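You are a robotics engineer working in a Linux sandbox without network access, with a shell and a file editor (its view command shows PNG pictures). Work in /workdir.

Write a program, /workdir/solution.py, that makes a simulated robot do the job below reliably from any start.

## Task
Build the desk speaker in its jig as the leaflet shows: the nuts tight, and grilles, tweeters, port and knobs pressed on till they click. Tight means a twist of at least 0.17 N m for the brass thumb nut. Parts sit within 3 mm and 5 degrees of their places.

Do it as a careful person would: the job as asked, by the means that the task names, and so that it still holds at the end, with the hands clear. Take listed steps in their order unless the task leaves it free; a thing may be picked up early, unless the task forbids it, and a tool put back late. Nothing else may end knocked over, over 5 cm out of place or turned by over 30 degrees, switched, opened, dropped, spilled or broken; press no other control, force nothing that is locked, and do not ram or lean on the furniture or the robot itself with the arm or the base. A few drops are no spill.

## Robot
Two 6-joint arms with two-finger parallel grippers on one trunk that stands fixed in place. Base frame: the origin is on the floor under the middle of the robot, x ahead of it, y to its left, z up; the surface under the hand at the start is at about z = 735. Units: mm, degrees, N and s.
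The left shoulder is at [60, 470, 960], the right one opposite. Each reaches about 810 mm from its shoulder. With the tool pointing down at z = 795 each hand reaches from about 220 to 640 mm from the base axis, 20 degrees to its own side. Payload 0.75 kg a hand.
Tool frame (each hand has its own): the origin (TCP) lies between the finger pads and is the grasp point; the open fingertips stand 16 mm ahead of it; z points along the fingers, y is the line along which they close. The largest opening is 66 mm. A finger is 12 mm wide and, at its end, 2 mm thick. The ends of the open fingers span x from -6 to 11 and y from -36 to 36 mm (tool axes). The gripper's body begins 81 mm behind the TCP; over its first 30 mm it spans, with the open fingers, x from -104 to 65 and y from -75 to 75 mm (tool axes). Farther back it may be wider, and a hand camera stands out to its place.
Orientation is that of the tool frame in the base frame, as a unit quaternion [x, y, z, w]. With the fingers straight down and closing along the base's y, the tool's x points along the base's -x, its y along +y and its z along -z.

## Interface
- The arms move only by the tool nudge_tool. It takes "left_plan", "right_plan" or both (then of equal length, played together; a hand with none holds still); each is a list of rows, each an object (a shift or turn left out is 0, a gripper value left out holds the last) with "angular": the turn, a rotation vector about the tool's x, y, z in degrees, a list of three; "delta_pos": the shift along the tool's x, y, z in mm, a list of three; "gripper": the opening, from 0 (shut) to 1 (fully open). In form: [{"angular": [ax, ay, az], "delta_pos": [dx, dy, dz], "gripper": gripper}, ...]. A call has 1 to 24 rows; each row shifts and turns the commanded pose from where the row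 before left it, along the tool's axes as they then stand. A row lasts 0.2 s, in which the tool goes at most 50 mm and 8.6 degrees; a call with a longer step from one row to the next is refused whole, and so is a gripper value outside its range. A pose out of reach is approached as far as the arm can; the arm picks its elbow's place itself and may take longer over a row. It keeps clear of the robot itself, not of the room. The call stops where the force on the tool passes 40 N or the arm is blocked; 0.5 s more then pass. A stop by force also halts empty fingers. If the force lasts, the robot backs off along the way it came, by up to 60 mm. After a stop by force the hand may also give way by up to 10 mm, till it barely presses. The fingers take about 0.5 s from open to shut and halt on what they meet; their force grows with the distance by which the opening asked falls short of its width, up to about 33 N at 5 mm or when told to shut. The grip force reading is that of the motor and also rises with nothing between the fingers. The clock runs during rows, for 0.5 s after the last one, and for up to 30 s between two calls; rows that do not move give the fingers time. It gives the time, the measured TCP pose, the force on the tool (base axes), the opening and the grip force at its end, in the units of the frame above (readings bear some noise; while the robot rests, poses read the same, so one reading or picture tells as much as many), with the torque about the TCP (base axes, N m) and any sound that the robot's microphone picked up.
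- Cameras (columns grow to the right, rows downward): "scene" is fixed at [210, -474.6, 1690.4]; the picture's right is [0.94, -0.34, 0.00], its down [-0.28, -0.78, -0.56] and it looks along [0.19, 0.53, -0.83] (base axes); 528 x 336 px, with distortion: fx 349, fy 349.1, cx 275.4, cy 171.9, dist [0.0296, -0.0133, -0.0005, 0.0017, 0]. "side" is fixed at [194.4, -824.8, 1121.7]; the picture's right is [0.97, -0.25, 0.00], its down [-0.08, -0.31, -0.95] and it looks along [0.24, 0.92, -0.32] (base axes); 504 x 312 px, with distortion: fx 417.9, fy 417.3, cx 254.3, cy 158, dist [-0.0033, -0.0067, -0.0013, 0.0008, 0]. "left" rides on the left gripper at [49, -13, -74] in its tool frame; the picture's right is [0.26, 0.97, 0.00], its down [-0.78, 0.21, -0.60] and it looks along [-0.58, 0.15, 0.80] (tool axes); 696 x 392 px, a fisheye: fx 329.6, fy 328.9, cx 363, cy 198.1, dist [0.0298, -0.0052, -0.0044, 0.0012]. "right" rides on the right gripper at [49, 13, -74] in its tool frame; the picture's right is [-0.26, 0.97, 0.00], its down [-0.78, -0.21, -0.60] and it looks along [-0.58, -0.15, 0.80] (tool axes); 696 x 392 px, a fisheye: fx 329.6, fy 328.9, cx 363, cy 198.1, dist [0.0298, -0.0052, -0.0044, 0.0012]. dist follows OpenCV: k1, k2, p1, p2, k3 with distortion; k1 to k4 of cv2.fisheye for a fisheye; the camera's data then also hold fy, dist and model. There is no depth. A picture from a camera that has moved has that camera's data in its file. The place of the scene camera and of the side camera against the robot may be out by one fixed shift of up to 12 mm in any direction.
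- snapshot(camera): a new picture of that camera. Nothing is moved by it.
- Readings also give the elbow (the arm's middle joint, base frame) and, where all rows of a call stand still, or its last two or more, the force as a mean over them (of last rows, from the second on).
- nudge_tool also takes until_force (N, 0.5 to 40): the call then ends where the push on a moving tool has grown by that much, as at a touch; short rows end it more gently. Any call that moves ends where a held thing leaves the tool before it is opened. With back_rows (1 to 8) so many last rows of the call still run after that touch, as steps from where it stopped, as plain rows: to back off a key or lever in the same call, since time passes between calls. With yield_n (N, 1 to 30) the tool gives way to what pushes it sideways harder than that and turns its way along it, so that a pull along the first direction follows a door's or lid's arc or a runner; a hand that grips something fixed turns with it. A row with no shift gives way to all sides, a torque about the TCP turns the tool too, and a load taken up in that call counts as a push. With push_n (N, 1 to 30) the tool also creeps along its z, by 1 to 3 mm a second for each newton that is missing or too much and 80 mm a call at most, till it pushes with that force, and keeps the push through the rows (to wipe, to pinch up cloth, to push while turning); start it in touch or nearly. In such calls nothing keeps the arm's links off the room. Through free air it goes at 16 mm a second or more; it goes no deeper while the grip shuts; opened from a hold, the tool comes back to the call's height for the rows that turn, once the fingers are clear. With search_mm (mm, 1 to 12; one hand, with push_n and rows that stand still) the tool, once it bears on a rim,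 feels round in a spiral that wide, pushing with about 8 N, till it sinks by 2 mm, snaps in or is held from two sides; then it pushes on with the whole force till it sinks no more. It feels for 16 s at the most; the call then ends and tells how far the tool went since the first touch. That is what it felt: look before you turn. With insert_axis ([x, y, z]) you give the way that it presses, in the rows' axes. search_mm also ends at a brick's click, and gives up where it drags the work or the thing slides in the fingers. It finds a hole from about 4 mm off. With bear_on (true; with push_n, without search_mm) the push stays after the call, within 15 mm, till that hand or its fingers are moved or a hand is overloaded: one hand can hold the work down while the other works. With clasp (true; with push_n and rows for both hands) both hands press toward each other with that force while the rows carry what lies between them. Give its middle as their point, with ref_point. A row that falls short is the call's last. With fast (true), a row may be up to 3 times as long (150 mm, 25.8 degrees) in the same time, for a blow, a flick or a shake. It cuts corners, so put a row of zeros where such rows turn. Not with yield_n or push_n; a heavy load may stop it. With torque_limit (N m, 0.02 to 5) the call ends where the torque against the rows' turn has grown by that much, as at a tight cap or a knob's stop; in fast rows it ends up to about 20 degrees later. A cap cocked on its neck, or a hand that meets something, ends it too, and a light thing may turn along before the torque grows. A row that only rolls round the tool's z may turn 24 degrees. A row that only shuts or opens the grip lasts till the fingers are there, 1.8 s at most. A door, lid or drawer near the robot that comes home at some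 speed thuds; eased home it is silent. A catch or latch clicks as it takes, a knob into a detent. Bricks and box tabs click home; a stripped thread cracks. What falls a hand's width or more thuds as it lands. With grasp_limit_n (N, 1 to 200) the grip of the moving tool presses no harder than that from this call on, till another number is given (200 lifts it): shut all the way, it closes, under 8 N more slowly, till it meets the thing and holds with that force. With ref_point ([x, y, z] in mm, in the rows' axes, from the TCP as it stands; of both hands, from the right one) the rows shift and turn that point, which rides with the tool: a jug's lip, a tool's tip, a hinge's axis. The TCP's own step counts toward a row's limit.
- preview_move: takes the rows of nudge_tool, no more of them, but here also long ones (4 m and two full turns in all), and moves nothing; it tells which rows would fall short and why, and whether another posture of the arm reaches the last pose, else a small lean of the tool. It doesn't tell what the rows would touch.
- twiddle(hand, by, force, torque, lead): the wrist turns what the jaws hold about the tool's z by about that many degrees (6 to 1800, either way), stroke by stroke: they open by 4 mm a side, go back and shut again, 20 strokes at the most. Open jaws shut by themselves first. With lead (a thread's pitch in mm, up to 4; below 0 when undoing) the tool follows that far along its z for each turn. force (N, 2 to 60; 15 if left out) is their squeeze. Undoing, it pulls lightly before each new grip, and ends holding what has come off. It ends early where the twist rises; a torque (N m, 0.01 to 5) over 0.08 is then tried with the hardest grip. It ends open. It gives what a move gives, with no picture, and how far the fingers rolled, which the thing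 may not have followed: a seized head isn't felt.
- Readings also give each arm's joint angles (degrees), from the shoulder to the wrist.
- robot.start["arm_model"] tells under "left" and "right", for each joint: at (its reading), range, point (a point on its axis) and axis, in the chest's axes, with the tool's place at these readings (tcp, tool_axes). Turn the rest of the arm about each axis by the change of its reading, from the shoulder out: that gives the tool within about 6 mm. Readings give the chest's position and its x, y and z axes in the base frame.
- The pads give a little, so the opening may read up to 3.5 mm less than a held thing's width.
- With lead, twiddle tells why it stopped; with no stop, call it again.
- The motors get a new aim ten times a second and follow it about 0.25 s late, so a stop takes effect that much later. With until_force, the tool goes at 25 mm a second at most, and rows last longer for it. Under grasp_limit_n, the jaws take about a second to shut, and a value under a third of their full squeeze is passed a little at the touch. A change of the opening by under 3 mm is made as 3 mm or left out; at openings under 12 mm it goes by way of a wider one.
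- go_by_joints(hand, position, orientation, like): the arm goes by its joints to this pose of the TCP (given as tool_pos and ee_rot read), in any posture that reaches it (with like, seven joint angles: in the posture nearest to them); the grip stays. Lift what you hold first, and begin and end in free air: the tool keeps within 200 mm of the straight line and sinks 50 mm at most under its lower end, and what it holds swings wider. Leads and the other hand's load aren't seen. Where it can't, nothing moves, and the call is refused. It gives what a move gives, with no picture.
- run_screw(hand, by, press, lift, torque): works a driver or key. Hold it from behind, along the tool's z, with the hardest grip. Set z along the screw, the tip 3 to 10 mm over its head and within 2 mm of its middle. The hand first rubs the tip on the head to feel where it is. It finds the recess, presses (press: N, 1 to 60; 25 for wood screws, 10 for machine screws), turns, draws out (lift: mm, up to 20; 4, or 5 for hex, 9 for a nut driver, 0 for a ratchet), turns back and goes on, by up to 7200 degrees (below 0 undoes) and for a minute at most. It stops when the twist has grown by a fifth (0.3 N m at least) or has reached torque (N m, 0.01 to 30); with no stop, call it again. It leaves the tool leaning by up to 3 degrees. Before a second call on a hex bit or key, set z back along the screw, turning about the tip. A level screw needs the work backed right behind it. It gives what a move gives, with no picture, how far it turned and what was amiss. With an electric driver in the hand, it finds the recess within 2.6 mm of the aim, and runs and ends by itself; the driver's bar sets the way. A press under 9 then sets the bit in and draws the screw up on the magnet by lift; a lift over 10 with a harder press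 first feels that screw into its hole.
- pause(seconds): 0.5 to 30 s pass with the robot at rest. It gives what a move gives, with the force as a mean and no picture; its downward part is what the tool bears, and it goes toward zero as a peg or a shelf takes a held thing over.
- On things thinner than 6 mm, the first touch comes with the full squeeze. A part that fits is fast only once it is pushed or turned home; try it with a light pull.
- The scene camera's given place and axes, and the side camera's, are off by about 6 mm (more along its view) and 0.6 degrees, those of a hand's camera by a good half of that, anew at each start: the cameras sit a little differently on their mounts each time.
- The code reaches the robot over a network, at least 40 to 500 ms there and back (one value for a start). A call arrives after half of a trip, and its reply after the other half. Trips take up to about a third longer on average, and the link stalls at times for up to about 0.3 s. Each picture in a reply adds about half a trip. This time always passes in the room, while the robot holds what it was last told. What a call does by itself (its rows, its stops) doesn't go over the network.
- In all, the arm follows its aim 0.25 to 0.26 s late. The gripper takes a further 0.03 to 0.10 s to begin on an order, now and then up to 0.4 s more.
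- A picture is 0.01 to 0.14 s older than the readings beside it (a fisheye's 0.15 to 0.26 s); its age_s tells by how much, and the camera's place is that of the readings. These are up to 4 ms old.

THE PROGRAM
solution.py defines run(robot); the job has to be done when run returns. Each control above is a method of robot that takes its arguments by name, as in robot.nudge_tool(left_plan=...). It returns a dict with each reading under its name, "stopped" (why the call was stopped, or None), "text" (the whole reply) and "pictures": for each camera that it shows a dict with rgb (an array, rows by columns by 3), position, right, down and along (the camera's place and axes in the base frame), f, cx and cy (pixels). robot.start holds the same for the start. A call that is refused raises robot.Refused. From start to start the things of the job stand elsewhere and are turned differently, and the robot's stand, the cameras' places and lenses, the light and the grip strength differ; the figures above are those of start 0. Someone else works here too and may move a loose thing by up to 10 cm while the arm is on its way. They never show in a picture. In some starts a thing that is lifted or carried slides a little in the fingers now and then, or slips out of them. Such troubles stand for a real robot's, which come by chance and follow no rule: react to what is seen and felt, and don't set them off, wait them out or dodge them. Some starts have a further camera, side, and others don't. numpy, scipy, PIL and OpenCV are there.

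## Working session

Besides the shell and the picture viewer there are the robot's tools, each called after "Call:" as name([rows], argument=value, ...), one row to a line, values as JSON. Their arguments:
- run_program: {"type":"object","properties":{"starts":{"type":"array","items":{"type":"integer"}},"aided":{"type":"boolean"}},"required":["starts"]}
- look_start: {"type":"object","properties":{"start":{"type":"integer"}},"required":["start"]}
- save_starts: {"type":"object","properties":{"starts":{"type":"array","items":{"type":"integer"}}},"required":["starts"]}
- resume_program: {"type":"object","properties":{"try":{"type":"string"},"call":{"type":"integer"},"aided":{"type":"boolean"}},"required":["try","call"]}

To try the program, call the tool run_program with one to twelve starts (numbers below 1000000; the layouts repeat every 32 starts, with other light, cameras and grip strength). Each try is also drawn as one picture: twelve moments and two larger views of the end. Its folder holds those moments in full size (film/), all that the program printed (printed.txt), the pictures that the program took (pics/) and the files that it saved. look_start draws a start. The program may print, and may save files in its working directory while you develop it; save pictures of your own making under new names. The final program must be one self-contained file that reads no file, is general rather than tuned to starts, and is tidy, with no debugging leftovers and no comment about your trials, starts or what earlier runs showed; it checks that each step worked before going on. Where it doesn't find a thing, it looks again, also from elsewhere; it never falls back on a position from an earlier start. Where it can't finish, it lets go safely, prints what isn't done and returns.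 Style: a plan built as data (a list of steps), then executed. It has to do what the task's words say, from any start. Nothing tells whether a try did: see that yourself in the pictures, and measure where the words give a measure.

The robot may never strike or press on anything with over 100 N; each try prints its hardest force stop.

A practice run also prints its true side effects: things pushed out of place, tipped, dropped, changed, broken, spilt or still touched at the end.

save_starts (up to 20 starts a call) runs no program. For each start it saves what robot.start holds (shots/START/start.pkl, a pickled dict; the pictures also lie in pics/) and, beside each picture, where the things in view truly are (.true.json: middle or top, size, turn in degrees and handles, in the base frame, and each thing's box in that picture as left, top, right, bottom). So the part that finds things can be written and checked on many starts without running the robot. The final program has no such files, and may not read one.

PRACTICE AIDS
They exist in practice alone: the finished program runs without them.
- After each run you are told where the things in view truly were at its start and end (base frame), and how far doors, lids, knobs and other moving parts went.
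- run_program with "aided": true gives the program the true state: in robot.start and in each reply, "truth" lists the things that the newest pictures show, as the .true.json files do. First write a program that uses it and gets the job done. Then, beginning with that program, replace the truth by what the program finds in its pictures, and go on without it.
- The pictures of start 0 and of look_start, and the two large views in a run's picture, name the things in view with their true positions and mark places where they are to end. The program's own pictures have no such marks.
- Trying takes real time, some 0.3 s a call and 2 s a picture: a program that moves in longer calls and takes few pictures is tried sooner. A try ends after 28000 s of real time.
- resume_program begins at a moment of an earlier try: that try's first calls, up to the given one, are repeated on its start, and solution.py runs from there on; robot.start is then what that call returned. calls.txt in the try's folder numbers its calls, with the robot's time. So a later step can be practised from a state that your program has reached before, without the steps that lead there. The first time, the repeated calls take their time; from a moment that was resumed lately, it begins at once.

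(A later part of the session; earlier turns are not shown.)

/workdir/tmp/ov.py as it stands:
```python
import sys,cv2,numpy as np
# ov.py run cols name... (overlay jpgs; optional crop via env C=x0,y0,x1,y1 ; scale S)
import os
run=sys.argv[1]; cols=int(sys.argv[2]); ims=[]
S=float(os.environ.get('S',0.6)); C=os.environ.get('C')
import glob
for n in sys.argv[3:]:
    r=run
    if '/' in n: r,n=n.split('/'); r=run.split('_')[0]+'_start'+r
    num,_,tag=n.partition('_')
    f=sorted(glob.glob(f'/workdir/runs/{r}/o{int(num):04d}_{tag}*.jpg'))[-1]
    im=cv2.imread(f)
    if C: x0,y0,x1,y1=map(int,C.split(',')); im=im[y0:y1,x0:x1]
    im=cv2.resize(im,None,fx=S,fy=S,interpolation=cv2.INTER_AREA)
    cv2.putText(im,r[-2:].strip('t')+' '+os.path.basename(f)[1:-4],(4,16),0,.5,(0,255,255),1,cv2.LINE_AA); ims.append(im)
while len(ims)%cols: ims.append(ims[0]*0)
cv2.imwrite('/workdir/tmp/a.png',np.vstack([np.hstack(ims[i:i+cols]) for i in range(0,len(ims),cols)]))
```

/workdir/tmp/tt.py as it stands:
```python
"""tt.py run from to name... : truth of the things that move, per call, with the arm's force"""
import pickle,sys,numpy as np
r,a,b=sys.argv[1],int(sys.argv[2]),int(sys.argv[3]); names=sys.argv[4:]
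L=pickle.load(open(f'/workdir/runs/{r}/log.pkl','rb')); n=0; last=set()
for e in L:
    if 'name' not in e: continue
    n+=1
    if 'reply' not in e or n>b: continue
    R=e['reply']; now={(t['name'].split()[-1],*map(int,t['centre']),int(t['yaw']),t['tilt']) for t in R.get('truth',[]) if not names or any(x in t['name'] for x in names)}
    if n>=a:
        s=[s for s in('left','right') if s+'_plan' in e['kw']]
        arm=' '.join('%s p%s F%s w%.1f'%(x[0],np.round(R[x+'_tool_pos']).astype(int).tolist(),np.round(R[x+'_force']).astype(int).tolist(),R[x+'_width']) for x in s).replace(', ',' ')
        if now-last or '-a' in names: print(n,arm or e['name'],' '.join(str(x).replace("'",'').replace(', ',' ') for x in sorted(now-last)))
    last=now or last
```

```bash
cd /workdir/tmp; python tt.py 019_start4 18 260 nut driver | head -20; python tt.py 019_start7 18 380 driver grille | head -30;  python tt.py 019_start23 18 200 nut | head; sed -n '/^18 /,/^31 /p' ../runs/019_start4/trace.txt | cut -c1-220
```

```text
26 r p[518 -364 778] F[2 0 -5] w24.6 (nut 515 -363 767 -167 0)
27 r p[518 -363 799] F[1 0 -6] w24.6 (nut 515 -364 788 -167 0)
28 r p[323 -34 810] F[0 -5 4] w24.6 (nut 331 -26 807 176 67)
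29 r p[324 -29 811] F[-1 -5 4] w24.6 (nut 332 -20 808 174 67)
30 r p[325 -25 854] F[1 8 -5] w30.6 (nut 345 -18 741 137 0)
73 l p[320 -4 755] F[2 -2 3] w31.0 (nut 345 -18 742 137 4)
74 l p[320 -4 755] F[-5 7 3] w19.8 (nut 344 -18 741 128 0)
249 r p[331 -324 773] F[-2 -2 3] w49.4 (driver 326 -328 751 -113 0)
250 r p[330 -324 799] F[0 -1 -6] w49.4 (driver 326 -328 776 -113 0)
251 r p[330 -323 843] F[0 0 -5] w49.4 (driver 326 -328 820 -113 0)
252 r p[368 -49 837] F[-2 -7 3] w49.4 (driver 385 -42 825 -119 65)
253 r p[368 -47 807] F[-2 -5 2] w49.4 (driver 385 -39 795 -119 65)
254 r p[369 -45 808] F[-1 -6 3] w66.0 (driver 385 -39 755 -119 65)
25 r p[434 -239 771] F[-2 0 3] w49.5 (driver 430 -235 751 35 0)
26 r p[434 -239 796] F[0 0 -5] w49.5 (driver 431 -235 775 35 0)
27 r p[433 -239 866] F[1 0 -6] w49.5 (driver 430 -236 845 35 0)
28 r p[373 12 868] F[-1 -8 2] w49.5 (driver 381 21 857 13 70)
29 r p[375 11 814] F[-3 -8 3] w49.5 (driver 383 20 802 13 70)
30 r p[375 12 813] F[-1 -2 2] w65.5 (driver 384 19 751 2 0)
197 r p[423 -145 756] F[-2 -2 3] w57.5 (grille 420 -139 743 -172 0)
198 r p[424 -144 780] F[1 2 -5] w57.5 (grille 421 -138 768 -172 0)
199 r p[424 -143 851] F[0 0 -5] w57.5 (grille 421 -138 838 -172 0)
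200 r p[373 13 852] F[-1 -8 2] w57.5 (grille 375 22 844 114 70)
201 r p[375 13 812] F[-3 -7 4] w57.5 (grille 376 22 804 114 70)
202 r p[375 13 812] F[1 2 0] w66.0 (driver 384 19 751 1 0) (grille 388 23 792 131 46)
362 r p[366 18 815] F[-5 -7 5] w35.1 (grille 392 28 794 124 49)
363 r p[377 11 814] F[-2 -5 3] w66.0 (grille 392 28 793 122 52)
26 l p[292 172 752] F[2 0 4] w23.1 (nut 288 179 742 5 0)
27 l p[292 171 778] F[0 -1 -6] w22.8 (nut 288 178 767 5 0)
28 l p[293 172 859] F[0 0 -6] w22.8 (nut 289 179 848 5 0)
29 l p[296 -83 866] F[-1 11 2] w22.8 (nut 322 -64 853 42 65)
30 l p[295 -85 818] F[-1 4 2] w22.8 (nut 322 -66 805 43 65)
31 l p[295 -85 818] F[-1 5 2] w65.5 (nut 334 -67 744 27 35)
18 29s calibrate left 0.81 688 [-12.7 7.33 0.12 -2.23 -0.52 -0.93]
18 29s calibrate right 0.74 648 [4.98 3.28 -1.56 0.78 -0.12 -0.06]
18 29s calibrate left 0.81 679 [-1.09 -0.02 -0.54 -0.40 -0.19 0.26]
18 29s calibrate right 0.84 696 [-0.34 -0.64 0.14 0.05 0.05 0.05]
18 29s calibrate left 0.84 325 [-1.98 0.32 2.07 0.12 -0.05 0.13]
18 29s calibrate right 0.87 109 [6.09 -2.03 -5.58 0.62 0.51 0.24]
18 29s calibrate left 0.92 192 [3.67 1.35 1.01 -0.14 0.82 0.06]
18 29s calibrate right 0.90 37 [6.76 1.38 2.90 0.12 0.14 0.72]
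18 29s kind baffle
18 29s places [([0.94, 0.9, 0.88], [405.0, 359.0]), ([0.42, 0.31], [475.0, 429.0]), ([0.48], [406.0, 426.0])]
18 29s kind grille
18 29s places [([0.99, 0.94, 0.83], [496.0, -201.0]), ([0.86, 0.85, 0.82], [591.0, -259.0])]
18 29s kind tweeter
18 29s places [([0.84, 0.84, 0.77], [414.0, -181.0]), ([0.68, 0.66, 0.6], [591.0, -416.0])]
18 29s kind nut
18 29s places [([0.94, 0.93, 0.92], [316.0, -109.0]), ([0.92, 0.92], [465.0, -401.0]), ([0.93, 0.84, 0.41], [512.0, -363.0]), ([0.85, 0.74], [260.0, -108.0])]
18 29s kind knob
18 29s places [([0.92, 0.9, 0.86], [322.0, -166.0]), ([0.9, 0.86, 0.86], [280.0, -242.0])]
18 29s kind battery
18 29s places [([0.82, 0.68, 0.65], [281.0, 182.0])]
18 29s kind port
18 29s places [([0.79, 0.71, 0.46], [530.0, -440.0])]
18 29s kind driver
18 29s places [([0.95, 0.84, 0.76], [321.0, -329.0]), ([0.89, 0.86, 0.8], [371.0, -437.0])]
18 29s kind amplifier
18 29s places [([0.76, 0.69, 0.68], [311.0, 56.0])]
18 29s kind divider rack
18 29s places [([0.82, 0.77, 0.75], [566.0, 286.0]), ([0.48], [566.0, 235.0]), ([0.37, 0.36, 0.25], [521.0, 289.0])]
18 29s kind pad
18 29s places [([0.88, 0.72, 0.68], [556.0, 473.0]), ([0.89, 0.6], [576.0, 401.0]), ([0.53], [578.0, 355.0]), ([0.45], [433.0, 540.0])]
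18 29s calibration [-0.44 0.38 -0.16 1.54 1.53 -3.31 0.03 0.01 -0.24 -0.19 -0.19 -0.07 1.30 -0.03 0.56 -2.38 -0.09 -1.29 -0.00 0.01 -0.27 -0.07 -0.15 -0.03 475.5 29.8 -0.07]
18 29s lacking []
18 29s DROP nut 2.08 right 0 70 [310.5 -20.0 810.0]
21 64s sight nut 0.98 95 0.83 [-1.58 1.64 -0.69 0.02 -0.19 -0.00]
23 66s sight nut 0.97 93 0.66 [-0.40 0.25 1.05 0.16 -0.12 0.00]
24 68s down [-0.48 0.01 -0.02]
25 70s shut 24.60 5.80 [1.07 0.14 2.45]
28 77s SAID nudge_tool None right hand out of reach, approached as far as the arm can: row 17 (row 17: the arm would meet the robot's body; short by 5.0 mm and 2.0 degrees) | the right wrist leant on something, up to 5 N
28 77s FAILED nut the right arm was stopped on its way
29 78s feed 61.76 [0.76 5.83 67.3 0.59 -0.46 0.24]
30 81s DROP knob 2.32 right -10 55 [360.5 -20.0 810.0]
33 87s sight knob 0.80 63 0.75 [-2.52 -1.14 2.30 -0.12 -0.29 0.00]
35 89s sight knob 0.94 73 0.85 [-0.37 -0.07 0.93 0.11 0.14 -0.00]
36 91s down [-0.18 1.13 0.27]
37 92s shut 19.20 32.70 [-0.30 1.23 0.75]
45 110s strays [(np.float64(0.41), 90, [306.0, -10.0, 734.0]), (np.float64(0.41), 90, [306.0, -10.0, 734.0]), (np.float64(0.34), 90, [305.0, -10.0, 735.0]), (np.float64(0.33), 90, [305.0, -10.0, 735.0]), (np.float64(0.33
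45 110s look for knob [376.1 -19.4 735.0] None
48 116s strays [(np.float64(0.4), 90, [537.0, -8.0, 743.0]), (np.float64(0.36), 90, [537.0, -8.0, 743.0]), (np.float64(0.22), 90, [400.0, -70.0, 735.0]), (np.float64(0.21), 180, [538.0, -10.0, 743.0]), (np.float64(0.2), 
48 116s look for knob [446.1 -19.4 735.0] None
51 123s strays [(np.float64(0.69), 90, [305.0, -10.0, 737.0]), (np.float64(0.68), 90, [305.0, -10.0, 737.0]), (np.float64(0.55), 90, [305.0, -8.0, 734.0]), (np.float64(0.48), 90, [305.0, -8.0, 734.0]), (np.float64(0.47),
51 123s look for knob [306.1 -19.4 735.0] (90 [305.2 -10.1 736.7] 20.57)
54 128s strays [(np.float64(0.66), 90, [305.0, -11.0, 737.0]), (np.float64(0.65), 90, [305.0, -11.0, 737.0]), (np.float64(0.65), 90, [305.0, -10.0, 737.0]), (np.float64(0.65), 90, [305.0, -11.0, 737.0]), (np.float64(0.47
54 128s look for knob [305.2 -10.1 736.7] (90 [305.0 -10.5 737.1] -160.28)
54 128s LEG knob 6.09 tip_down left 44 0 [305.0 -10.5 737.1] 19.72 [345.5 -40.0 742.7] 180.00
57 138s SAID nudge_tool None left hand out of reach, approached as far as the arm can: row 17 (row 17: the arm would meet the robot's body; short by 18.0 mm and 2.0 degrees)
57 138s TROUBLE knob the left arm was stopped on its way
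62 149s strays [(np.float64(0.56), 90, [307.0, -11.0, 736.0]), (np.float64(0.54), 90, [307.0, -11.0, 736.0]), (np.float64(0.45), 0, [308.0, -11.0, 735.0]), (np.float64(0.45), 0, [308.0, -11.0, 735.0]), (np.float64(0.43),
62 149s look for knob [305.0 -10.5 735.0] (90 [307.0 -11.3 736.1] 20.43)
65 155s strays [(np.float64(0.54), 90, [306.0, -11.0, 737.0]), (np.float64(0.52), 90, [306.0, -11.0, 736.0]), (np.float64(0.52), 90, [306.0, -11.0, 736.0]), (np.float64(0.51), 90, [306.0, -11.0, 736.0]), (np.float64(0.31
65 155s look for knob [307.0 -11.3 736.1] (90 [305.9 -11.1 736.5] 19.36)
65 155s LEG knob 18.32 tip_down left -30 0 [305.9 -11.1 736.5] 19.36 [280.7 -148.4 742.4] -120.00
70 166s sight toppled knob 0.63 52 0.42 [0.25 8.57 1.02 0.00 -0.01 -3.99]
72 169s sight toppled knob 0.72 43 0.51 [-0.42 0.56 0.76 0.03 -0.08 3.18]
73 171s down [-0.69 0.87 2.79]
74 172s shut 19.80 32.80 [-0.51 0.88 2.68]
80 186s feed 4.00 [-1.11 0.00 4.89 -0.17 0.24 -0.23]
81 187s feed 0.39 [0.06 0.63 0.15 0.16 0.02 -0.07]
82 189s feed -2.00 [0.14 -0.04 -0.34 -0.06 -0.04 -0.11]
89 204s strays [(np.float64(0.85), 0, [285.0, -150.0, 737.0]), (np.float64(0.84), 180, [285.0, -150.0, 737.0]), (np.float64(0.84), 0, [285.0, -150.0, 737.0]), (np.float64(0.39), 90, [285.0, -151.0, 735.0]), (np.float64(0
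89 204s look for knob [280.8 -148.4 735.0] (0 [284.8 -150.3 736.9] -0.00)
92 209s strays [(np.float64(0.87), 0, [284.0, -150.0, 738.0]), (np.float64(0.86), 0, [284.0, -150.0, 738.0]), (np.float64(0.83), 180, [284.0, -150.0, 738.0]), (np.float64(0.35), 90, [284.0, -151.0, 735.0]), (np.float64(0
92 209s look for knob [284.8 -150.3 736.9] (0 [283.6 -150.3 737.8] 0.00)
92 209s RESULT knob [283.6 -150.3 737.8]
92 209s DROP port 1.88 right 0 70 [335.5 -40.0 810.0]
95 215s sight port 0.74 144 0.70 [-0.99 2.66 -0.41 -0.01 0.22 -0.00]
97 217s sight port 0.72 138 0.63 [-0.09 0.06 0.34 0.09 0.04 0.00]
98 219s down [-0.16 0.85 0.08]
99 221s shut 37.80 33.30 [-0.14 0.96 0.28]
108 241s strays [(np.float64(0.4), 180, [322.0, -48.0, 735.0]), (np.float64(0.25), 180, [227.0, -96.0, 735.0]), (np.float64(0.25), 0, [319.0, -48.0, 735.0]), (np.float64(0.25), 180, [485.0, -174.0, 735.0]), (np.float64(0
108 241s look for port [376.6 -62.7 735.0] None
111 249s strays [(np.float64(0.49), 180, [578.0, -239.0, 735.0]), (np.float64(0.48), 81, [576.0, -239.0, 735.0]), (np.float64(0.46), 81, [576.0, -237.0, 735.0]), (np.float64(0.46), 81, [585.0, -235.0, 736.0]), (np.float6
111 249s look for port [446.6 -62.7 735.0] None
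114 257s strays [(np.float64(0.46), 180, [322.0, -48.0, 735.0]), (np.float64(0.23), 81, [325.0, -47.0, 735.0]), (np.float64(0.21), 0, [316.0, -48.0, 735.0]), (np.float64(0.2), 81, [320.0, -44.0, 735.0]), (np.float64(0.18
114 257s look for port [306.6 -62.7 735.0] None
118 270s strays [(np.float64(0.11), 0, [347.0, 4.0, 735.0]), (np.float64(0.1), 81, [249.0, 35.0, 736.0]), (np.float64(0.1), 81, [287.0, 53.0, 734.0]), (np.float64(0.1), 0, [351.0, 1.0, 735.0]), (np.float64(0.1), 81, [319
118 270s look for port [435.5 29.8 734.3] None
121 278s strays [(np.float64(0.61), 180, [323.0, -47.0, 735.0]), (np.float64(0.26), 180, [217.0, 52.0, 735.0]), (np.float64(0.25), 81, [324.0, -39.0, 735.0]), (np.float64(0.23), 81, [320.0, -33.0, 735.0]), (np.float64(0.
121 278s look for port [305.5 29.8 734.3] (180 [323.2 -47.2 734.9] 0.00)
125 290s strays [(np.float64(0.45), 180, [321.0, -48.0, 735.0]), (np.float64(0.25), 0, [315.0, -53.0, 734.0]), (np.float64(0.23), 0, [316.0, -49.0, 733.0]), (np.float64(0.22), 81, [319.0, -45.0, 736.0]), (np.float64(0.21
125 290s look for port [323.2 -47.2 734.9] None
128 296s strays [(np.float64(0.46), 180, [579.0, -240.0, 735.0]), (np.float64(0.37), 81, [570.0, -231.0, 735.0]), (np.float64(0.35), 81, [583.0, -237.0, 735.0]), (np.float64(0.34), 180, [490.0, -177.0, 735.0]), (np.float
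128 296s look for port [435.5 -190.2 734.3] None
131 304s strays [(np.float64(0.63), 180, [323.0, -48.0, 734.0]), (np.float64(0.35), 81, [323.0, -44.0, 735.0]), (np.float64(0.32), 81, [323.0, -44.0, 734.0]), (np.float64(0.32), 0, [327.0, -54.0, 735.0]), (np.float64(0.3
131 304s look for port [305.5 -190.2 734.3] (180 [323.0 -48.0 734.3] 0.00)
134 311s strays [(np.float64(0.48), 180, [321.0, -49.0, 736.0]), (np.float64(0.23), 81, [323.0, -47.0, 735.0]), (np.float64(0.21), 81, [325.0, -48.0, 735.0]), (np.float64(0.19), 81, [317.0, -48.0, 735.0]), (np.float64(0.
134 311s look for port [323.0 -48.0 734.3] None
138 322s strays [(np.float64(0.09), 81, [664.0, -70.0, 736.0]), (np.float64(0.09), 180, [658.0, -75.0, 736.0]), (np.float64(0.08), 81, [664.0, -66.0, 736.0]), (np.float64(0.07), 81, [657.0, -6.0, 736.0]), (np.float64(0.0
138 322s look for port [565.5 29.8 734.3] None
142 335s strays [(np.float64(0.51), 180, [593.0, -231.0, 734.0]), (np.float64(0.35), 81, [581.0, -222.0, 735.0]), (np.float64(0.33), 81, [586.0, -228.0, 735.0]), (np.float64(0.3), 81, [585.0, -228.0, 735.0]), (np.float64
142 335s look for port [565.5 -190.2 734.3] None
146 347s strays [(np.float64(0.14), 81, [541.0, 238.0, 735.0]), (np.float64(0.12), 81, [544.0, 348.0, 735.0]), (np.float64(0.12), 81, [287.0, 234.0, 735.0]), (np.float64(0.11), 81, [290.0, 221.0, 735.0]), (np.float64(0.1
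146 347s look for port [435.5 249.8 734.3] None
149 355s strays [(np.float64(0.26), 0, [218.0, 246.0, 735.0]), (np.float64(0.24), 180, [224.0, 240.0, 735.0]), (np.float64(0.17), 81, [222.0, 251.0, 735.0]), (np.float64(0.17), 81, [223.0, 237.0, 735.0]), (np.float64(0.1
149 355s look for port [305.5 249.8 734.3] None
153 365s strays [(np.float64(0.24), 81, [594.0, -395.0, 736.0]), (np.float64(0.22), 180, [507.0, -541.0, 735.0]), (np.float64(0.19), 180, [592.0, -408.0, 735.0]), (np.float64(0.18), 81, [499.0, -537.0, 735.0]), (np.float
153 365s look for port [435.5 -410.2 734.3] None
156 373s strays [(np.float64(0.26), 180, [217.0, -335.0, 735.0]), (np.float64(0.24), 81, [219.0, -333.0, 735.0]), (np.float64(0.22), 0, [223.0, -333.0, 735.0]), (np.float64(0.19), 81, [216.0, -338.0, 735.0]), (np.float64
156 373s look for port [305.5 -410.2 734.3] None
160 383s strays [(np.float64(0.14), 180, [539.0, 191.0, 735.0]), (np.float64(0.12), 81, [533.0, 207.0, 735.0]), (np.float64(0.11), 81, [547.0, 220.0, 735.0]), (np.float64(0.11), 81, [538.0, 209.0, 735.0]), (np.float64(0.
160 383s look for port [565.5 249.8 734.3] None
164 394s strays [(np.float64(0.22), 180, [587.0, -405.0, 735.0]), (np.float64(0.18), 0, [512.0, -535.0, 735.0]), (np.float64(0.17), 180, [506.0, -541.0, 736.0]), (np.float64(0.12), 81, [513.0, -533.0, 736.0]), (np.float6
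164 394s look for port [565.5 -410.2 734.3] None
168 403s strays [(np.float64(0.2), 81, [565.0, 351.0, 735.0]), (np.float64(0.16), 81, [551.0, 347.0, 736.0]), (np.float64(0.16), 81, [546.0, 439.0, 736.0]), (np.float64(0.16), 81, [548.0, 437.0, 736.0]), (np.float64(0.15
168 403s look for port [435.5 469.8 734.3] None
171 410s strays [(np.float64(0.23), 81, [339.0, 334.0, 735.0]), (np.float64(0.14), 180, [339.0, 331.0, 735.0]), (np.float64(0.13), 81, [336.0, 318.0, 735.0]), (np.float64(0.12), 81, [337.0, 316.0, 735.0]), (np.float64(0.
171 410s look for port [305.5 469.8 734.3] None
174 417s strays [(np.float64(0.03), 0, [563.0, 342.0, 735.0]), (np.float64(0.03), 0, [599.0, 365.0, 735.0]), (np.float64(0.03), 81, [650.0, 521.0, 735.0]), (np.float64(0.03), 81, [642.0, 513.0, 735.0]), (np.float64(0.03)
174 417s look for port [565.5 469.8 734.3] None
178 427s strays [(np.float64(0.46), 180, [322.0, -48.0, 735.0]), (np.float64(0.27), 0, [322.0, -47.0, 735.0]), (np.float64(0.24), 0, [320.0, -56.0, 735.0]), (np.float64(0.24), 81, [323.0, -45.0, 735.0]), (np.float64(0.2)
178 427s look for port [376.6 -62.7 735.0] None
181 436s strays [(np.float64(0.4), 81, [478.0, -180.0, 735.0]), (np.float64(0.39), 180, [480.0, -185.0, 735.0]), (np.float64(0.37), 81, [480.0, -181.0, 735.0]), (np.float64(0.36), 81, [478.0, -175.0, 735.0]), (np.float64
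181 436s look for port [446.6 -62.7 735.0] None
184 446s strays [(np.float64(0.47), 180, [322.0, -49.0, 735.0]), (np.float64(0.26), 81, [324.0, -44.0, 735.0]), (np.float64(0.26), 0, [319.0, -54.0, 734.0]), (np.float64(0.24), 81, [322.0, -44.0, 735.0]), (np.float64(0.2
184 446s look for port [306.6 -62.7 735.0] None
188 458s strays [(np.float64(0.22), 81, [328.0, -20.0, 735.0]), (np.float64(0.22), 180, [332.0, -22.0, 735.0]), (np.float64(0.2), 81, [331.0, -21.0, 735.0]), (np.float64(0.19), 0, [323.0, -38.0, 735.0]), (np.float64(0.19
188 458s look for port [435.5 29.8 734.3] None
191 466s strays [(np.float64(0.16), 81, [331.0, -29.0, 735.0]), (np.float64(0.16), 180, [328.0, -25.0, 735.0]), (np.float64(0.15), 81, [321.0, -28.0, 735.0]), (np.float64(0.11), 81, [332.0, -15.0, 735.0]), (np.float64(0.
191 466s look for port [305.5 29.8 734.3] None
195 479s strays [(np.float64(0.48), 180, [579.0, -244.0, 735.0]), (np.float64(0.39), 0, [573.0, -246.0, 735.0]), (np.float64(0.38), 81, [569.0, -225.0, 735.0]), (np.float64(0.34), 81, [567.0, -242.0, 735.0]), (np.float64
195 479s look for port [435.5 -190.2 734.3] None
198 487s strays [(np.float64(0.6), 180, [323.0, -48.0, 735.0]), (np.float64(0.48), 81, [324.0, -45.0, 736.0]), (np.float64(0.45), 81, [322.0, -44.0, 736.0]), (np.float64(0.37), 0, [316.0, -51.0, 735.0]), (np.float64(0.36
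198 487s look for port [305.5 -190.2 734.3] (180 [322.6 -47.7 734.7] -0.00)
201 494s strays [(np.float64(0.45), 180, [321.0, -49.0, 736.0]), (np.float64(0.26), 0, [315.0, -53.0, 735.0]), (np.float64(0.23), 81, [320.0, -45.0, 736.0]), (np.float64(0.2), 0, [317.0, -49.0, 733.0]), (np.float64(0.2),
201 494s look for port [322.6 -47.7 734.7] None
205 505s strays [(np.float64(0.08), 81, [659.0, 21.0, 735.0]), (np.float64(0.08), 180, [645.0, 184.0, 736.0]), (np.float64(0.08), 81, [658.0, 16.0, 735.0]), (np.float64(0.07), 81, [662.0, 179.0, 736.0]), (np.float64(0.07
205 505s look for port [565.5 29.8 734.3] None
209 516s strays [(np.float64(0.24), 180, [583.0, -231.0, 735.0]), (np.float64(0.22), 81, [582.0, -220.0, 735.0]), (np.float64(0.2), 81, [590.0, -221.0, 735.0]), (np.float64(0.18), 81, [588.0, -220.0, 735.0]), (np.float64
209 516s look for port [565.5 -190.2 734.3] None
213 528s strays [(np.float64(0.18), 81, [316.0, 84.0, 735.0]), (np.float64(0.18), 180, [307.0, 82.0, 736.0]), (np.float64(0.17), 81, [312.0, 88.0, 735.0]), (np.float64(0.13), 81, [311.0, 89.0, 736.0]), (np.float64(0.13),
213 528s look for port [435.5 249.8 734.3] None
216 534s strays [(np.float64(0.21), 81, [341.0, 397.0, 735.0]), (np.float64(0.21), 180, [343.0, 392.0, 735.0]), (np.float64(0.2), 180, [300.0, 70.0, 735.0]), (np.float64(0.19), 81, [304.0, 77.0, 734.0]), (np.float64(0.18
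216 534s look for port [305.5 249.8 734.3] None
220 545s strays [(np.float64(0.28), 0, [482.0, -243.0, 736.0]), (np.float64(0.19), 0, [494.0, -539.0, 735.0]), (np.float64(0.19), 81, [587.0, -401.0, 735.0]), (np.float64(0.19), 180, [594.0, -407.0, 735.0]), (np.float64(
220 545s look for port [435.5 -410.2 734.3] None
223 552s strays [(np.float64(0.19), 180, [222.0, -313.0, 735.0]), (np.float64(0.17), 180, [222.0, -297.0, 735.0]), (np.float64(0.17), 81, [220.0, -303.0, 735.0]), (np.float64(0.14), 81, [214.0, -303.0, 735.0]), (np.float
223 552s look for port [305.5 -410.2 734.3] None
227 560s strays [(np.float64(0.16), 81, [509.0, 260.0, 735.0]), (np.float64(0.16), 81, [509.0, 265.0, 735.0]), (np.float64(0.15), 81, [495.0, 257.0, 735.0]), (np.float64(0.14), 81, [509.0, 253.0, 735.0]), (np.float64(0.1
227 560s look for port [565.5 249.8 734.3] None
231 571s strays [(np.float64(0.48), 81, [587.0, -273.0, 735.0]), (np.float64(0.44), 81, [585.0, -281.0, 736.0]), (np.float64(0.39), 81, [588.0, -278.0, 736.0]), (np.float64(0.38), 81, [587.0, -281.0, 735.0]), (np.float64
231 571s look for port [565.5 -410.2 734.3] None
235 580s strays [(np.float64(0.22), 81, [567.0, 443.0, 735.0]), (np.float64(0.19), 180, [559.0, 437.0, 734.0]), (np.float64(0.16), 81, [542.0, 440.0, 736.0]), (np.float64(0.16), 81, [566.0, 430.0, 734.0]), (np.float64(0.
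235 580s look for port [435.5 469.8 734.3] None
238 587s strays [(np.float64(0.11), 81, [337.0, 391.0, 735.0]), (np.float64(0.1), 180, [341.0, 394.0, 735.0]), (np.float64(0.09), 81, [333.0, 387.0, 735.0]), (np.float64(0.09), 81, [338.0, 393.0, 735.0]), (np.float64(0.0
238 587s look for port [305.5 469.8 734.3] None
241 594s strays [(np.float64(0.14), 180, [546.0, 441.0, 735.0]), (np.float64(0.07), 81, [666.0, 446.0, 735.0]), (np.float64(0.07), 81, [520.0, 441.0, 735.0]), (np.float64(0.06), 81, [663.0, 449.0, 735.0]), (np.float64(0.
241 594s look for port [565.5 469.8 734.3] None
241 594s FAILED port no port is to be seen
241 594s DROP driver 2.31 right -10 55 [360.5 -40.0 810.0]
245 604s sight driver 0.96 207 0.94 [-0.51 0.35 -0.37 -0.14 -0.15 0.00]
247 607s sight driver 0.85 180 0.79 [0.03 0.18 0.78 -0.10 -0.05 -0.00]
248 610s down [0.18 -0.32 0.16]
249 611s shut 49.40 33.00 [0.35 -0.39 0.30]
257 628s strays [(np.float64(0.35), 65, [361.0, -41.0, 734.0]), (np.float64(0.31), 65, [352.0, -38.0, 735.0]), (np.float64(0.27), 0, [364.0, -41.0, 736.0]), (np.float64(0.23), 65, [366.0, -33.0, 735.0]), (np.float64(0.23
257 628s look for driver [392.3 -37.6 735.0] None
260 636s strays [(np.float64(0.38), 65, [654.0, 10.0, 735.0]), (np.float64(0.34), 65, [654.0, 9.0, 735.0]), (np.float64(0.34), 65, [386.0, -2.0, 735.0]), (np.float64(0.32), 65, [656.0, -4.0, 736.0]), (np.float64(0.31), 6
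260 636s look for driver [462.3 -37.6 735.0] None
263 646s strays [(np.float64(0.41), 0, [371.0, -40.0, 733.0]), (np.float64(0.35), 0, [365.0, -39.0, 734.0]), (np.float64(0.32), 65, [370.0, -35.0, 736.0]), (np.float64(0.27), 65, [362.0, -40.0, 734.0]), (np.float64(0.26)
263 646s look for driver [322.3 -37.6 735.0] None
267 661s strays [(np.float64(0.33), 65, [388.0, -40.0, 735.0]), (np.float64(0.3), 65, [388.0, -41.0, 735.0]), (np.float64(0.29), 65, [399.0, -44.0, 736.0]), (np.float64(0.27), 65, [394.0, -43.0, 735.0]), (np.float64(0.25
267 661s look for driver [435.5 29.8 734.3] None
270 670s strays [(np.float64(0.54), 65, [379.0, -39.0, 735.0]), (np.float64(0.45), 65, [378.0, -39.0, 735.0]), (np.float64(0.28), 65, [377.0, -35.0, 736.0]), (np.float64(0.27), 0, [372.0, -39.0, 735.0]), (np.float64(0.27
270 670s look for driver [305.5 29.8 734.3] (65 [379.0 -39.0 734.8] 179.26)
274 684s strays [(np.float64(0.29), 0, [367.0, -40.0, 734.0]), (np.float64(0.26), 65, [364.0, -41.0, 734.0]), (np.float64(0.25), 65, [365.0, -36.0, 735.0]), (np.float64(0.24), 0, [357.0, -38.0, 734.0]), (np.float64(0.22)
274 684s look for driver [379.0 -39.0 734.8] None
277 690s strays [(np.float64(0.27), 180, [383.0, -42.0, 735.0]), (np.float64(0.25), 65, [391.0, -44.0, 735.0]), (np.float64(0.25), 180, [585.0, -235.0, 735.0]), (np.float64(0.24), 65, [391.0, -42.0, 735.0]), (np.float64(
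277 690s look for driver [435.5 -190.2 734.3] None
280 699s strays [(np.float64(0.42), 65, [366.0, -34.0, 735.0]), (np.float64(0.35), 65, [362.0, -35.0, 734.0]), (np.float64(0.33), 65, [366.0, -33.0, 735.0]), (np.float64(0.27), 65, [362.0, -36.0, 735.0]), (np.float64(0.2
280 699s look for driver [305.5 -190.2 734.3] None
284 713s strays [(np.float64(0.31), 65, [663.0, 7.0, 735.0]), (np.float64(0.3), 65, [660.0, 8.0, 735.0]), (np.float64(0.29), 0, [655.0, 12.0, 735.0]), (np.float64(0.28), 65, [658.0, -6.0, 735.0]), (np.float64(0.28), 65, 
284 713s look for driver [565.5 29.8 734.3] None
288 727s strays [(np.float64(0.33), 180, [588.0, -233.0, 735.0]), (np.float64(0.21), 0, [650.0, -152.0, 734.0]), (np.float64(0.21), 65, [510.0, -155.0, 735.0]), (np.float64(0.2), 180, [511.0, -171.0, 735.0]), (np.float64
288 727s look for driver [565.5 -190.2 734.3] None
292 739s strays [(np.float64(0.27), 65, [596.0, 357.0, 734.0]), (np.float64(0.26), 65, [600.0, 356.0, 734.0]), (np.float64(0.26), 0, [592.0, 358.0, 735.0]), (np.float64(0.24), 65, [590.0, 367.0, 734.0]), (np.float64(0.24
292 739s look for driver [435.5 249.8 734.3] None
295 748s strays [(np.float64(0.31), 180, [210.0, 229.0, 735.0]), (np.float64(0.21), 65, [212.0, 229.0, 734.0]), (np.float64(0.2), 65, [212.0, 226.0, 736.0]), (np.float64(0.2), 65, [322.0, 325.0, 735.0]), (np.float64(0.2)
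295 748s look for driver [305.5 249.8 734.3] None
298 756s strays [(np.float64(0.22), 65, [658.0, 376.0, 736.0]), (np.float64(0.2), 65, [619.0, 348.0, 734.0]), (np.float64(0.2), 0, [503.0, 269.0, 735.0]), (np.float64(0.2), 65, [518.0, 410.0, 735.0]), (np.float64(0.19), 
298 756s look for driver [565.5 249.8 734.3] None
302 768s strays [(np.float64(0.2), 0, [599.0, -396.0, 736.0]), (np.float64(0.2), 65, [368.0, -414.0, 735.0]), (np.float64(0.19), 65, [599.0, -397.0, 736.0]), (np.float64(0.18), 65, [589.0, -396.0, 736.0]), (np.float64(0.
302 768s look for driver [435.5 -410.2 734.3] None
305 775s strays [(np.float64(0.22), 65, [366.0, -416.0, 735.0]), (np.float64(0.2), 0, [361.0, -416.0, 735.0]), (np.float64(0.16), 65, [339.0, -417.0, 735.0]), (np.float64(0.12), 65, [353.0, -417.0, 735.0]), (np.float64(0
305 775s look for driver [305.5 -410.2 734.3] None
308 782s strays [(np.float64(0.22), 0, [595.0, -402.0, 735.0]), (np.float64(0.17), 0, [659.0, -232.0, 736.0]), (np.float64(0.16), 65, [512.0, -533.0, 735.0]), (np.float64(0.15), 180, [508.0, -534.0, 736.0]), (np.float64(
308 782s look for driver [565.5 -410.2 734.3] None
312 791s strays [(np.float64(0.27), 0, [595.0, 363.0, 734.0]), (np.float64(0.24), 0, [494.0, 435.0, 735.0]), (np.float64(0.23), 0, [494.0, 435.0, 735.0]), (np.float64(0.17), 180, [545.0, 344.0, 735.0]), (np.float64(0.15)
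312 791s look for driver [435.5 469.8 734.3] None
315 799s strays [(np.float64(0.22), 65, [321.0, 326.0, 735.0]), (np.float64(0.22), 65, [321.0, 325.0, 735.0]), (np.float64(0.2), 0, [341.0, 310.0, 736.0]), (np.float64(0.19), 65, [322.0, 447.0, 735.0]), (np.float64(0.19)
315 799s look for driver [305.5 469.8 734.3] None
318 807s strays [(np.float64(0.18), 65, [539.0, 568.0, 735.0]), (np.float64(0.18), 65, [658.0, 480.0, 735.0]), (np.float64(0.18), 65, [539.0, 568.0, 735.0]), (np.float64(0.18), 0, [511.0, 410.0, 735.0]), (np.float64(0.16
318 807s look for driver [565.5 469.8 734.3] None
322 818s strays [(np.float64(0.3), 65, [373.0, -35.0, 735.0]), (np.float64(0.3), 0, [365.0, -40.0, 734.0]), (np.float64(0.29), 0, [365.0, -39.0, 734.0]), (np.float64(0.23), 180, [482.0, -168.0, 735.0]), (np.float64(0.23)
322 818s look for driver [392.3 -37.6 735.0] None
325 828s strays [(np.float64(0.34), 65, [655.0, 11.0, 735.0]), (np.float64(0.3), 65, [660.0, 9.0, 736.0]), (np.float64(0.29), 0, [651.0, 7.0, 735.0]), (np.float64(0.28), 65, [660.0, 11.0, 736.0]), (np.float64(0.28), 0, [
325 828s look for driver [462.3 -37.6 735.0] None
328 841s strays [(np.float64(0.33), 0, [371.0, -40.0, 734.0]), (np.float64(0.29), 0, [378.0, -42.0, 734.0]), (np.float64(0.22), 65, [356.0, -33.0, 735.0]), (np.float64(0.22), 65, [367.0, -41.0, 734.0]), (np.float64(0.21)
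328 841s look for driver [322.3 -37.6 735.0] None
332 856s strays [(np.float64(0.28), 0, [354.0, -62.0, 736.0]), (np.float64(0.24), 180, [331.0, -29.0, 735.0]), (np.float64(0.19), 0, [308.0, -87.0, 737.0]), (np.float64(0.15), 65, [338.0, -27.0, 734.0]), (np.float64(0.15
332 856s look for driver [435.5 29.8 734.3] None
335 862s strays [(np.float64(0.28), 65, [371.0, -39.0, 736.0]), (np.float64(0.28), 0, [374.0, -38.0, 734.0]), (np.float64(0.26), 65, [367.0, -37.0, 736.0]), (np.float64(0.26), 65, [369.0, -38.0, 736.0]), (np.float64(0.26
335 862s look for driver [305.5 29.8 734.3] None
339 877s strays [(np.float64(0.38), 180, [576.0, -246.0, 735.0]), (np.float64(0.32), 180, [399.0, -7.0, 735.0]), (np.float64(0.31), 65, [566.0, -245.0, 735.0]), (np.float64(0.29), 65, [568.0, -246.0, 735.0]), (np.float64
339 877s look for driver [435.5 -190.2 734.3] None
342 886s strays [(np.float64(0.4), 65, [368.0, -32.0, 736.0]), (np.float64(0.39), 65, [368.0, -33.0, 736.0]), (np.float64(0.36), 65, [381.0, -37.0, 735.0]), (np.float64(0.33), 65, [375.0, -35.0, 735.0]), (np.float64(0.29
342 886s look for driver [305.5 -190.2 734.3] None
346 898s strays [(np.float64(0.29), 0, [655.0, 11.0, 735.0]), (np.float64(0.28), 65, [659.0, 11.0, 736.0]), (np.float64(0.25), 65, [660.0, 6.0, 735.0]), (np.float64(0.23), 65, [663.0, 10.0, 735.0]), (np.float64(0.22), 65
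346 898s look for driver [565.5 29.8 734.3] None
350 910s strays [(np.float64(0.28), 65, [664.0, -65.0, 735.0]), (np.float64(0.25), 0, [669.0, -61.0, 737.0]), (np.float64(0.23), 0, [651.0, -141.0, 735.0]), (np.float64(0.23), 0, [613.0, -285.0, 735.0]), (np.float64(0.23
350 910s look for driver [565.5 -190.2 734.3] None
354 922s strays [(np.float64(0.24), 0, [495.0, 412.0, 734.0]), (np.float64(0.2), 0, [491.0, 290.0, 734.0]), (np.float64(0.17), 65, [357.0, 105.0, 735.0]), (np.float64(0.16), 0, [504.0, 219.0, 735.0]), (np.float64(0.16), 
354 922s look for driver [435.5 249.8 734.3] None
357 930s strays [(np.float64(0.31), 65, [295.0, 68.0, 735.0]), (np.float64(0.21), 65, [298.0, 70.0, 736.0]), (np.float64(0.2), 0, [349.0, 192.0, 735.0]), (np.float64(0.2), 65, [322.0, 311.0, 735.0]), (np.float64(0.19), 6
357 930s look for driver [305.5 249.8 734.3] None
360 938s strays [(np.float64(0.21), 65, [621.0, 358.0, 734.0]), (np.float64(0.2), 65, [621.0, 359.0, 734.0]), (np.float64(0.17), 0, [651.0, 158.0, 736.0]), (np.float64(0.17), 65, [578.0, 351.0, 735.0]), (np.float64(0.17)
360 938s look for driver [565.5 249.8 734.3] None
364 949s strays [(np.float64(0.25), 65, [591.0, -296.0, 736.0]), (np.float64(0.23), 65, [596.0, -383.0, 736.0]), (np.float64(0.23), 65, [590.0, -291.0, 736.0]), (np.float64(0.19), 65, [596.0, -297.0, 736.0]), (np.float64
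364 949s look for driver [435.5 -410.2 734.3] None
367 955s strays [(np.float64(0.21), 65, [488.0, -534.0, 736.0]), (np.float64(0.21), 65, [487.0, -534.0, 736.0]), (np.float64(0.21), 0, [365.0, -417.0, 735.0]), (np.float64(0.2), 180, [488.0, -541.0, 736.0]), (np.float64(
367 955s look for driver [305.5 -410.2 734.3] None
370 964s strays [(np.float64(0.23), 65, [661.0, -226.0, 736.0]), (np.float64(0.23), 0, [661.0, -308.0, 735.0]), (np.float64(0.21), 65, [645.0, -256.0, 735.0]), (np.float64(0.21), 65, [663.0, -228.0, 736.0]), (np.float64(
370 964s look for driver [565.5 -410.2 734.3] None
374 973s strays [(np.float64(0.22), 0, [494.0, 434.0, 734.0]), (np.float64(0.17), 180, [542.0, 436.0, 735.0]), (np.float64(0.14), 65, [542.0, 439.0, 735.0]), (np.float64(0.13), 65, [546.0, 439.0, 736.0]), (np.float64(0.1
374 973s look for driver [435.5 469.8 734.3] None
377 980s strays [(np.float64(0.16), 65, [319.0, 403.0, 735.0]), (np.float64(0.14), 180, [346.0, 406.0, 735.0]), (np.float64(0.13), 65, [320.0, 409.0, 735.0]), (np.float64(0.12), 0, [343.0, 554.0, 735.0]), (np.float64(0.1
377 980s look for driver [305.5 469.8 734.3] None
380 988s strays [(np.float64(0.24), 65, [659.0, 453.0, 735.0]), (np.float64(0.19), 0, [508.0, 436.0, 735.0]), (np.float64(0.18), 0, [654.0, 456.0, 735.0]), (np.float64(0.17), 65, [656.0, 328.0, 736.0]), (np.float64(0.15)
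380 988s look for driver [565.5 469.8 734.3] None
380 988s FAILED driver no driver is to be seen
380 988s DROP tweeter 2.08 right 0 70 [310.5 -20.0 810.0]
384 999s sight tweeter 0.62 93 0.58 [-0.90 0.54 0.85 -0.02 -0.01 -0.00]
```

```bash
cd /workdir/tmp; ls ../runs/019_start4/pics | head -5; ls ../runs/019_start4/o0* | grep stray | head -3; S=0.5 python ov.py 019_start4 3 114_stray 125_stray 257_stray 263_stray 270_stray 274_stray; python tt.py 019_start4 250 400 driver | tail -3
```

```text
000_left.json
000_left.png
000_right.json
000_right.png
000_scene.json
../runs/019_start4/o0045_stray.jpg
../runs/019_start4/o0048_stray.jpg
../runs/019_start4/o0051_stray.jpg
252 r p[368 -49 837] F[-2 -7 3] w49.4 (driver 385 -42 825 -119 65)
253 r p[368 -47 807] F[-2 -5 2] w49.4 (driver 385 -39 795 -119 65)
254 r p[369 -45 808] F[-1 -6 3] w66.0 (driver 385 -39 755 -119 65)
```

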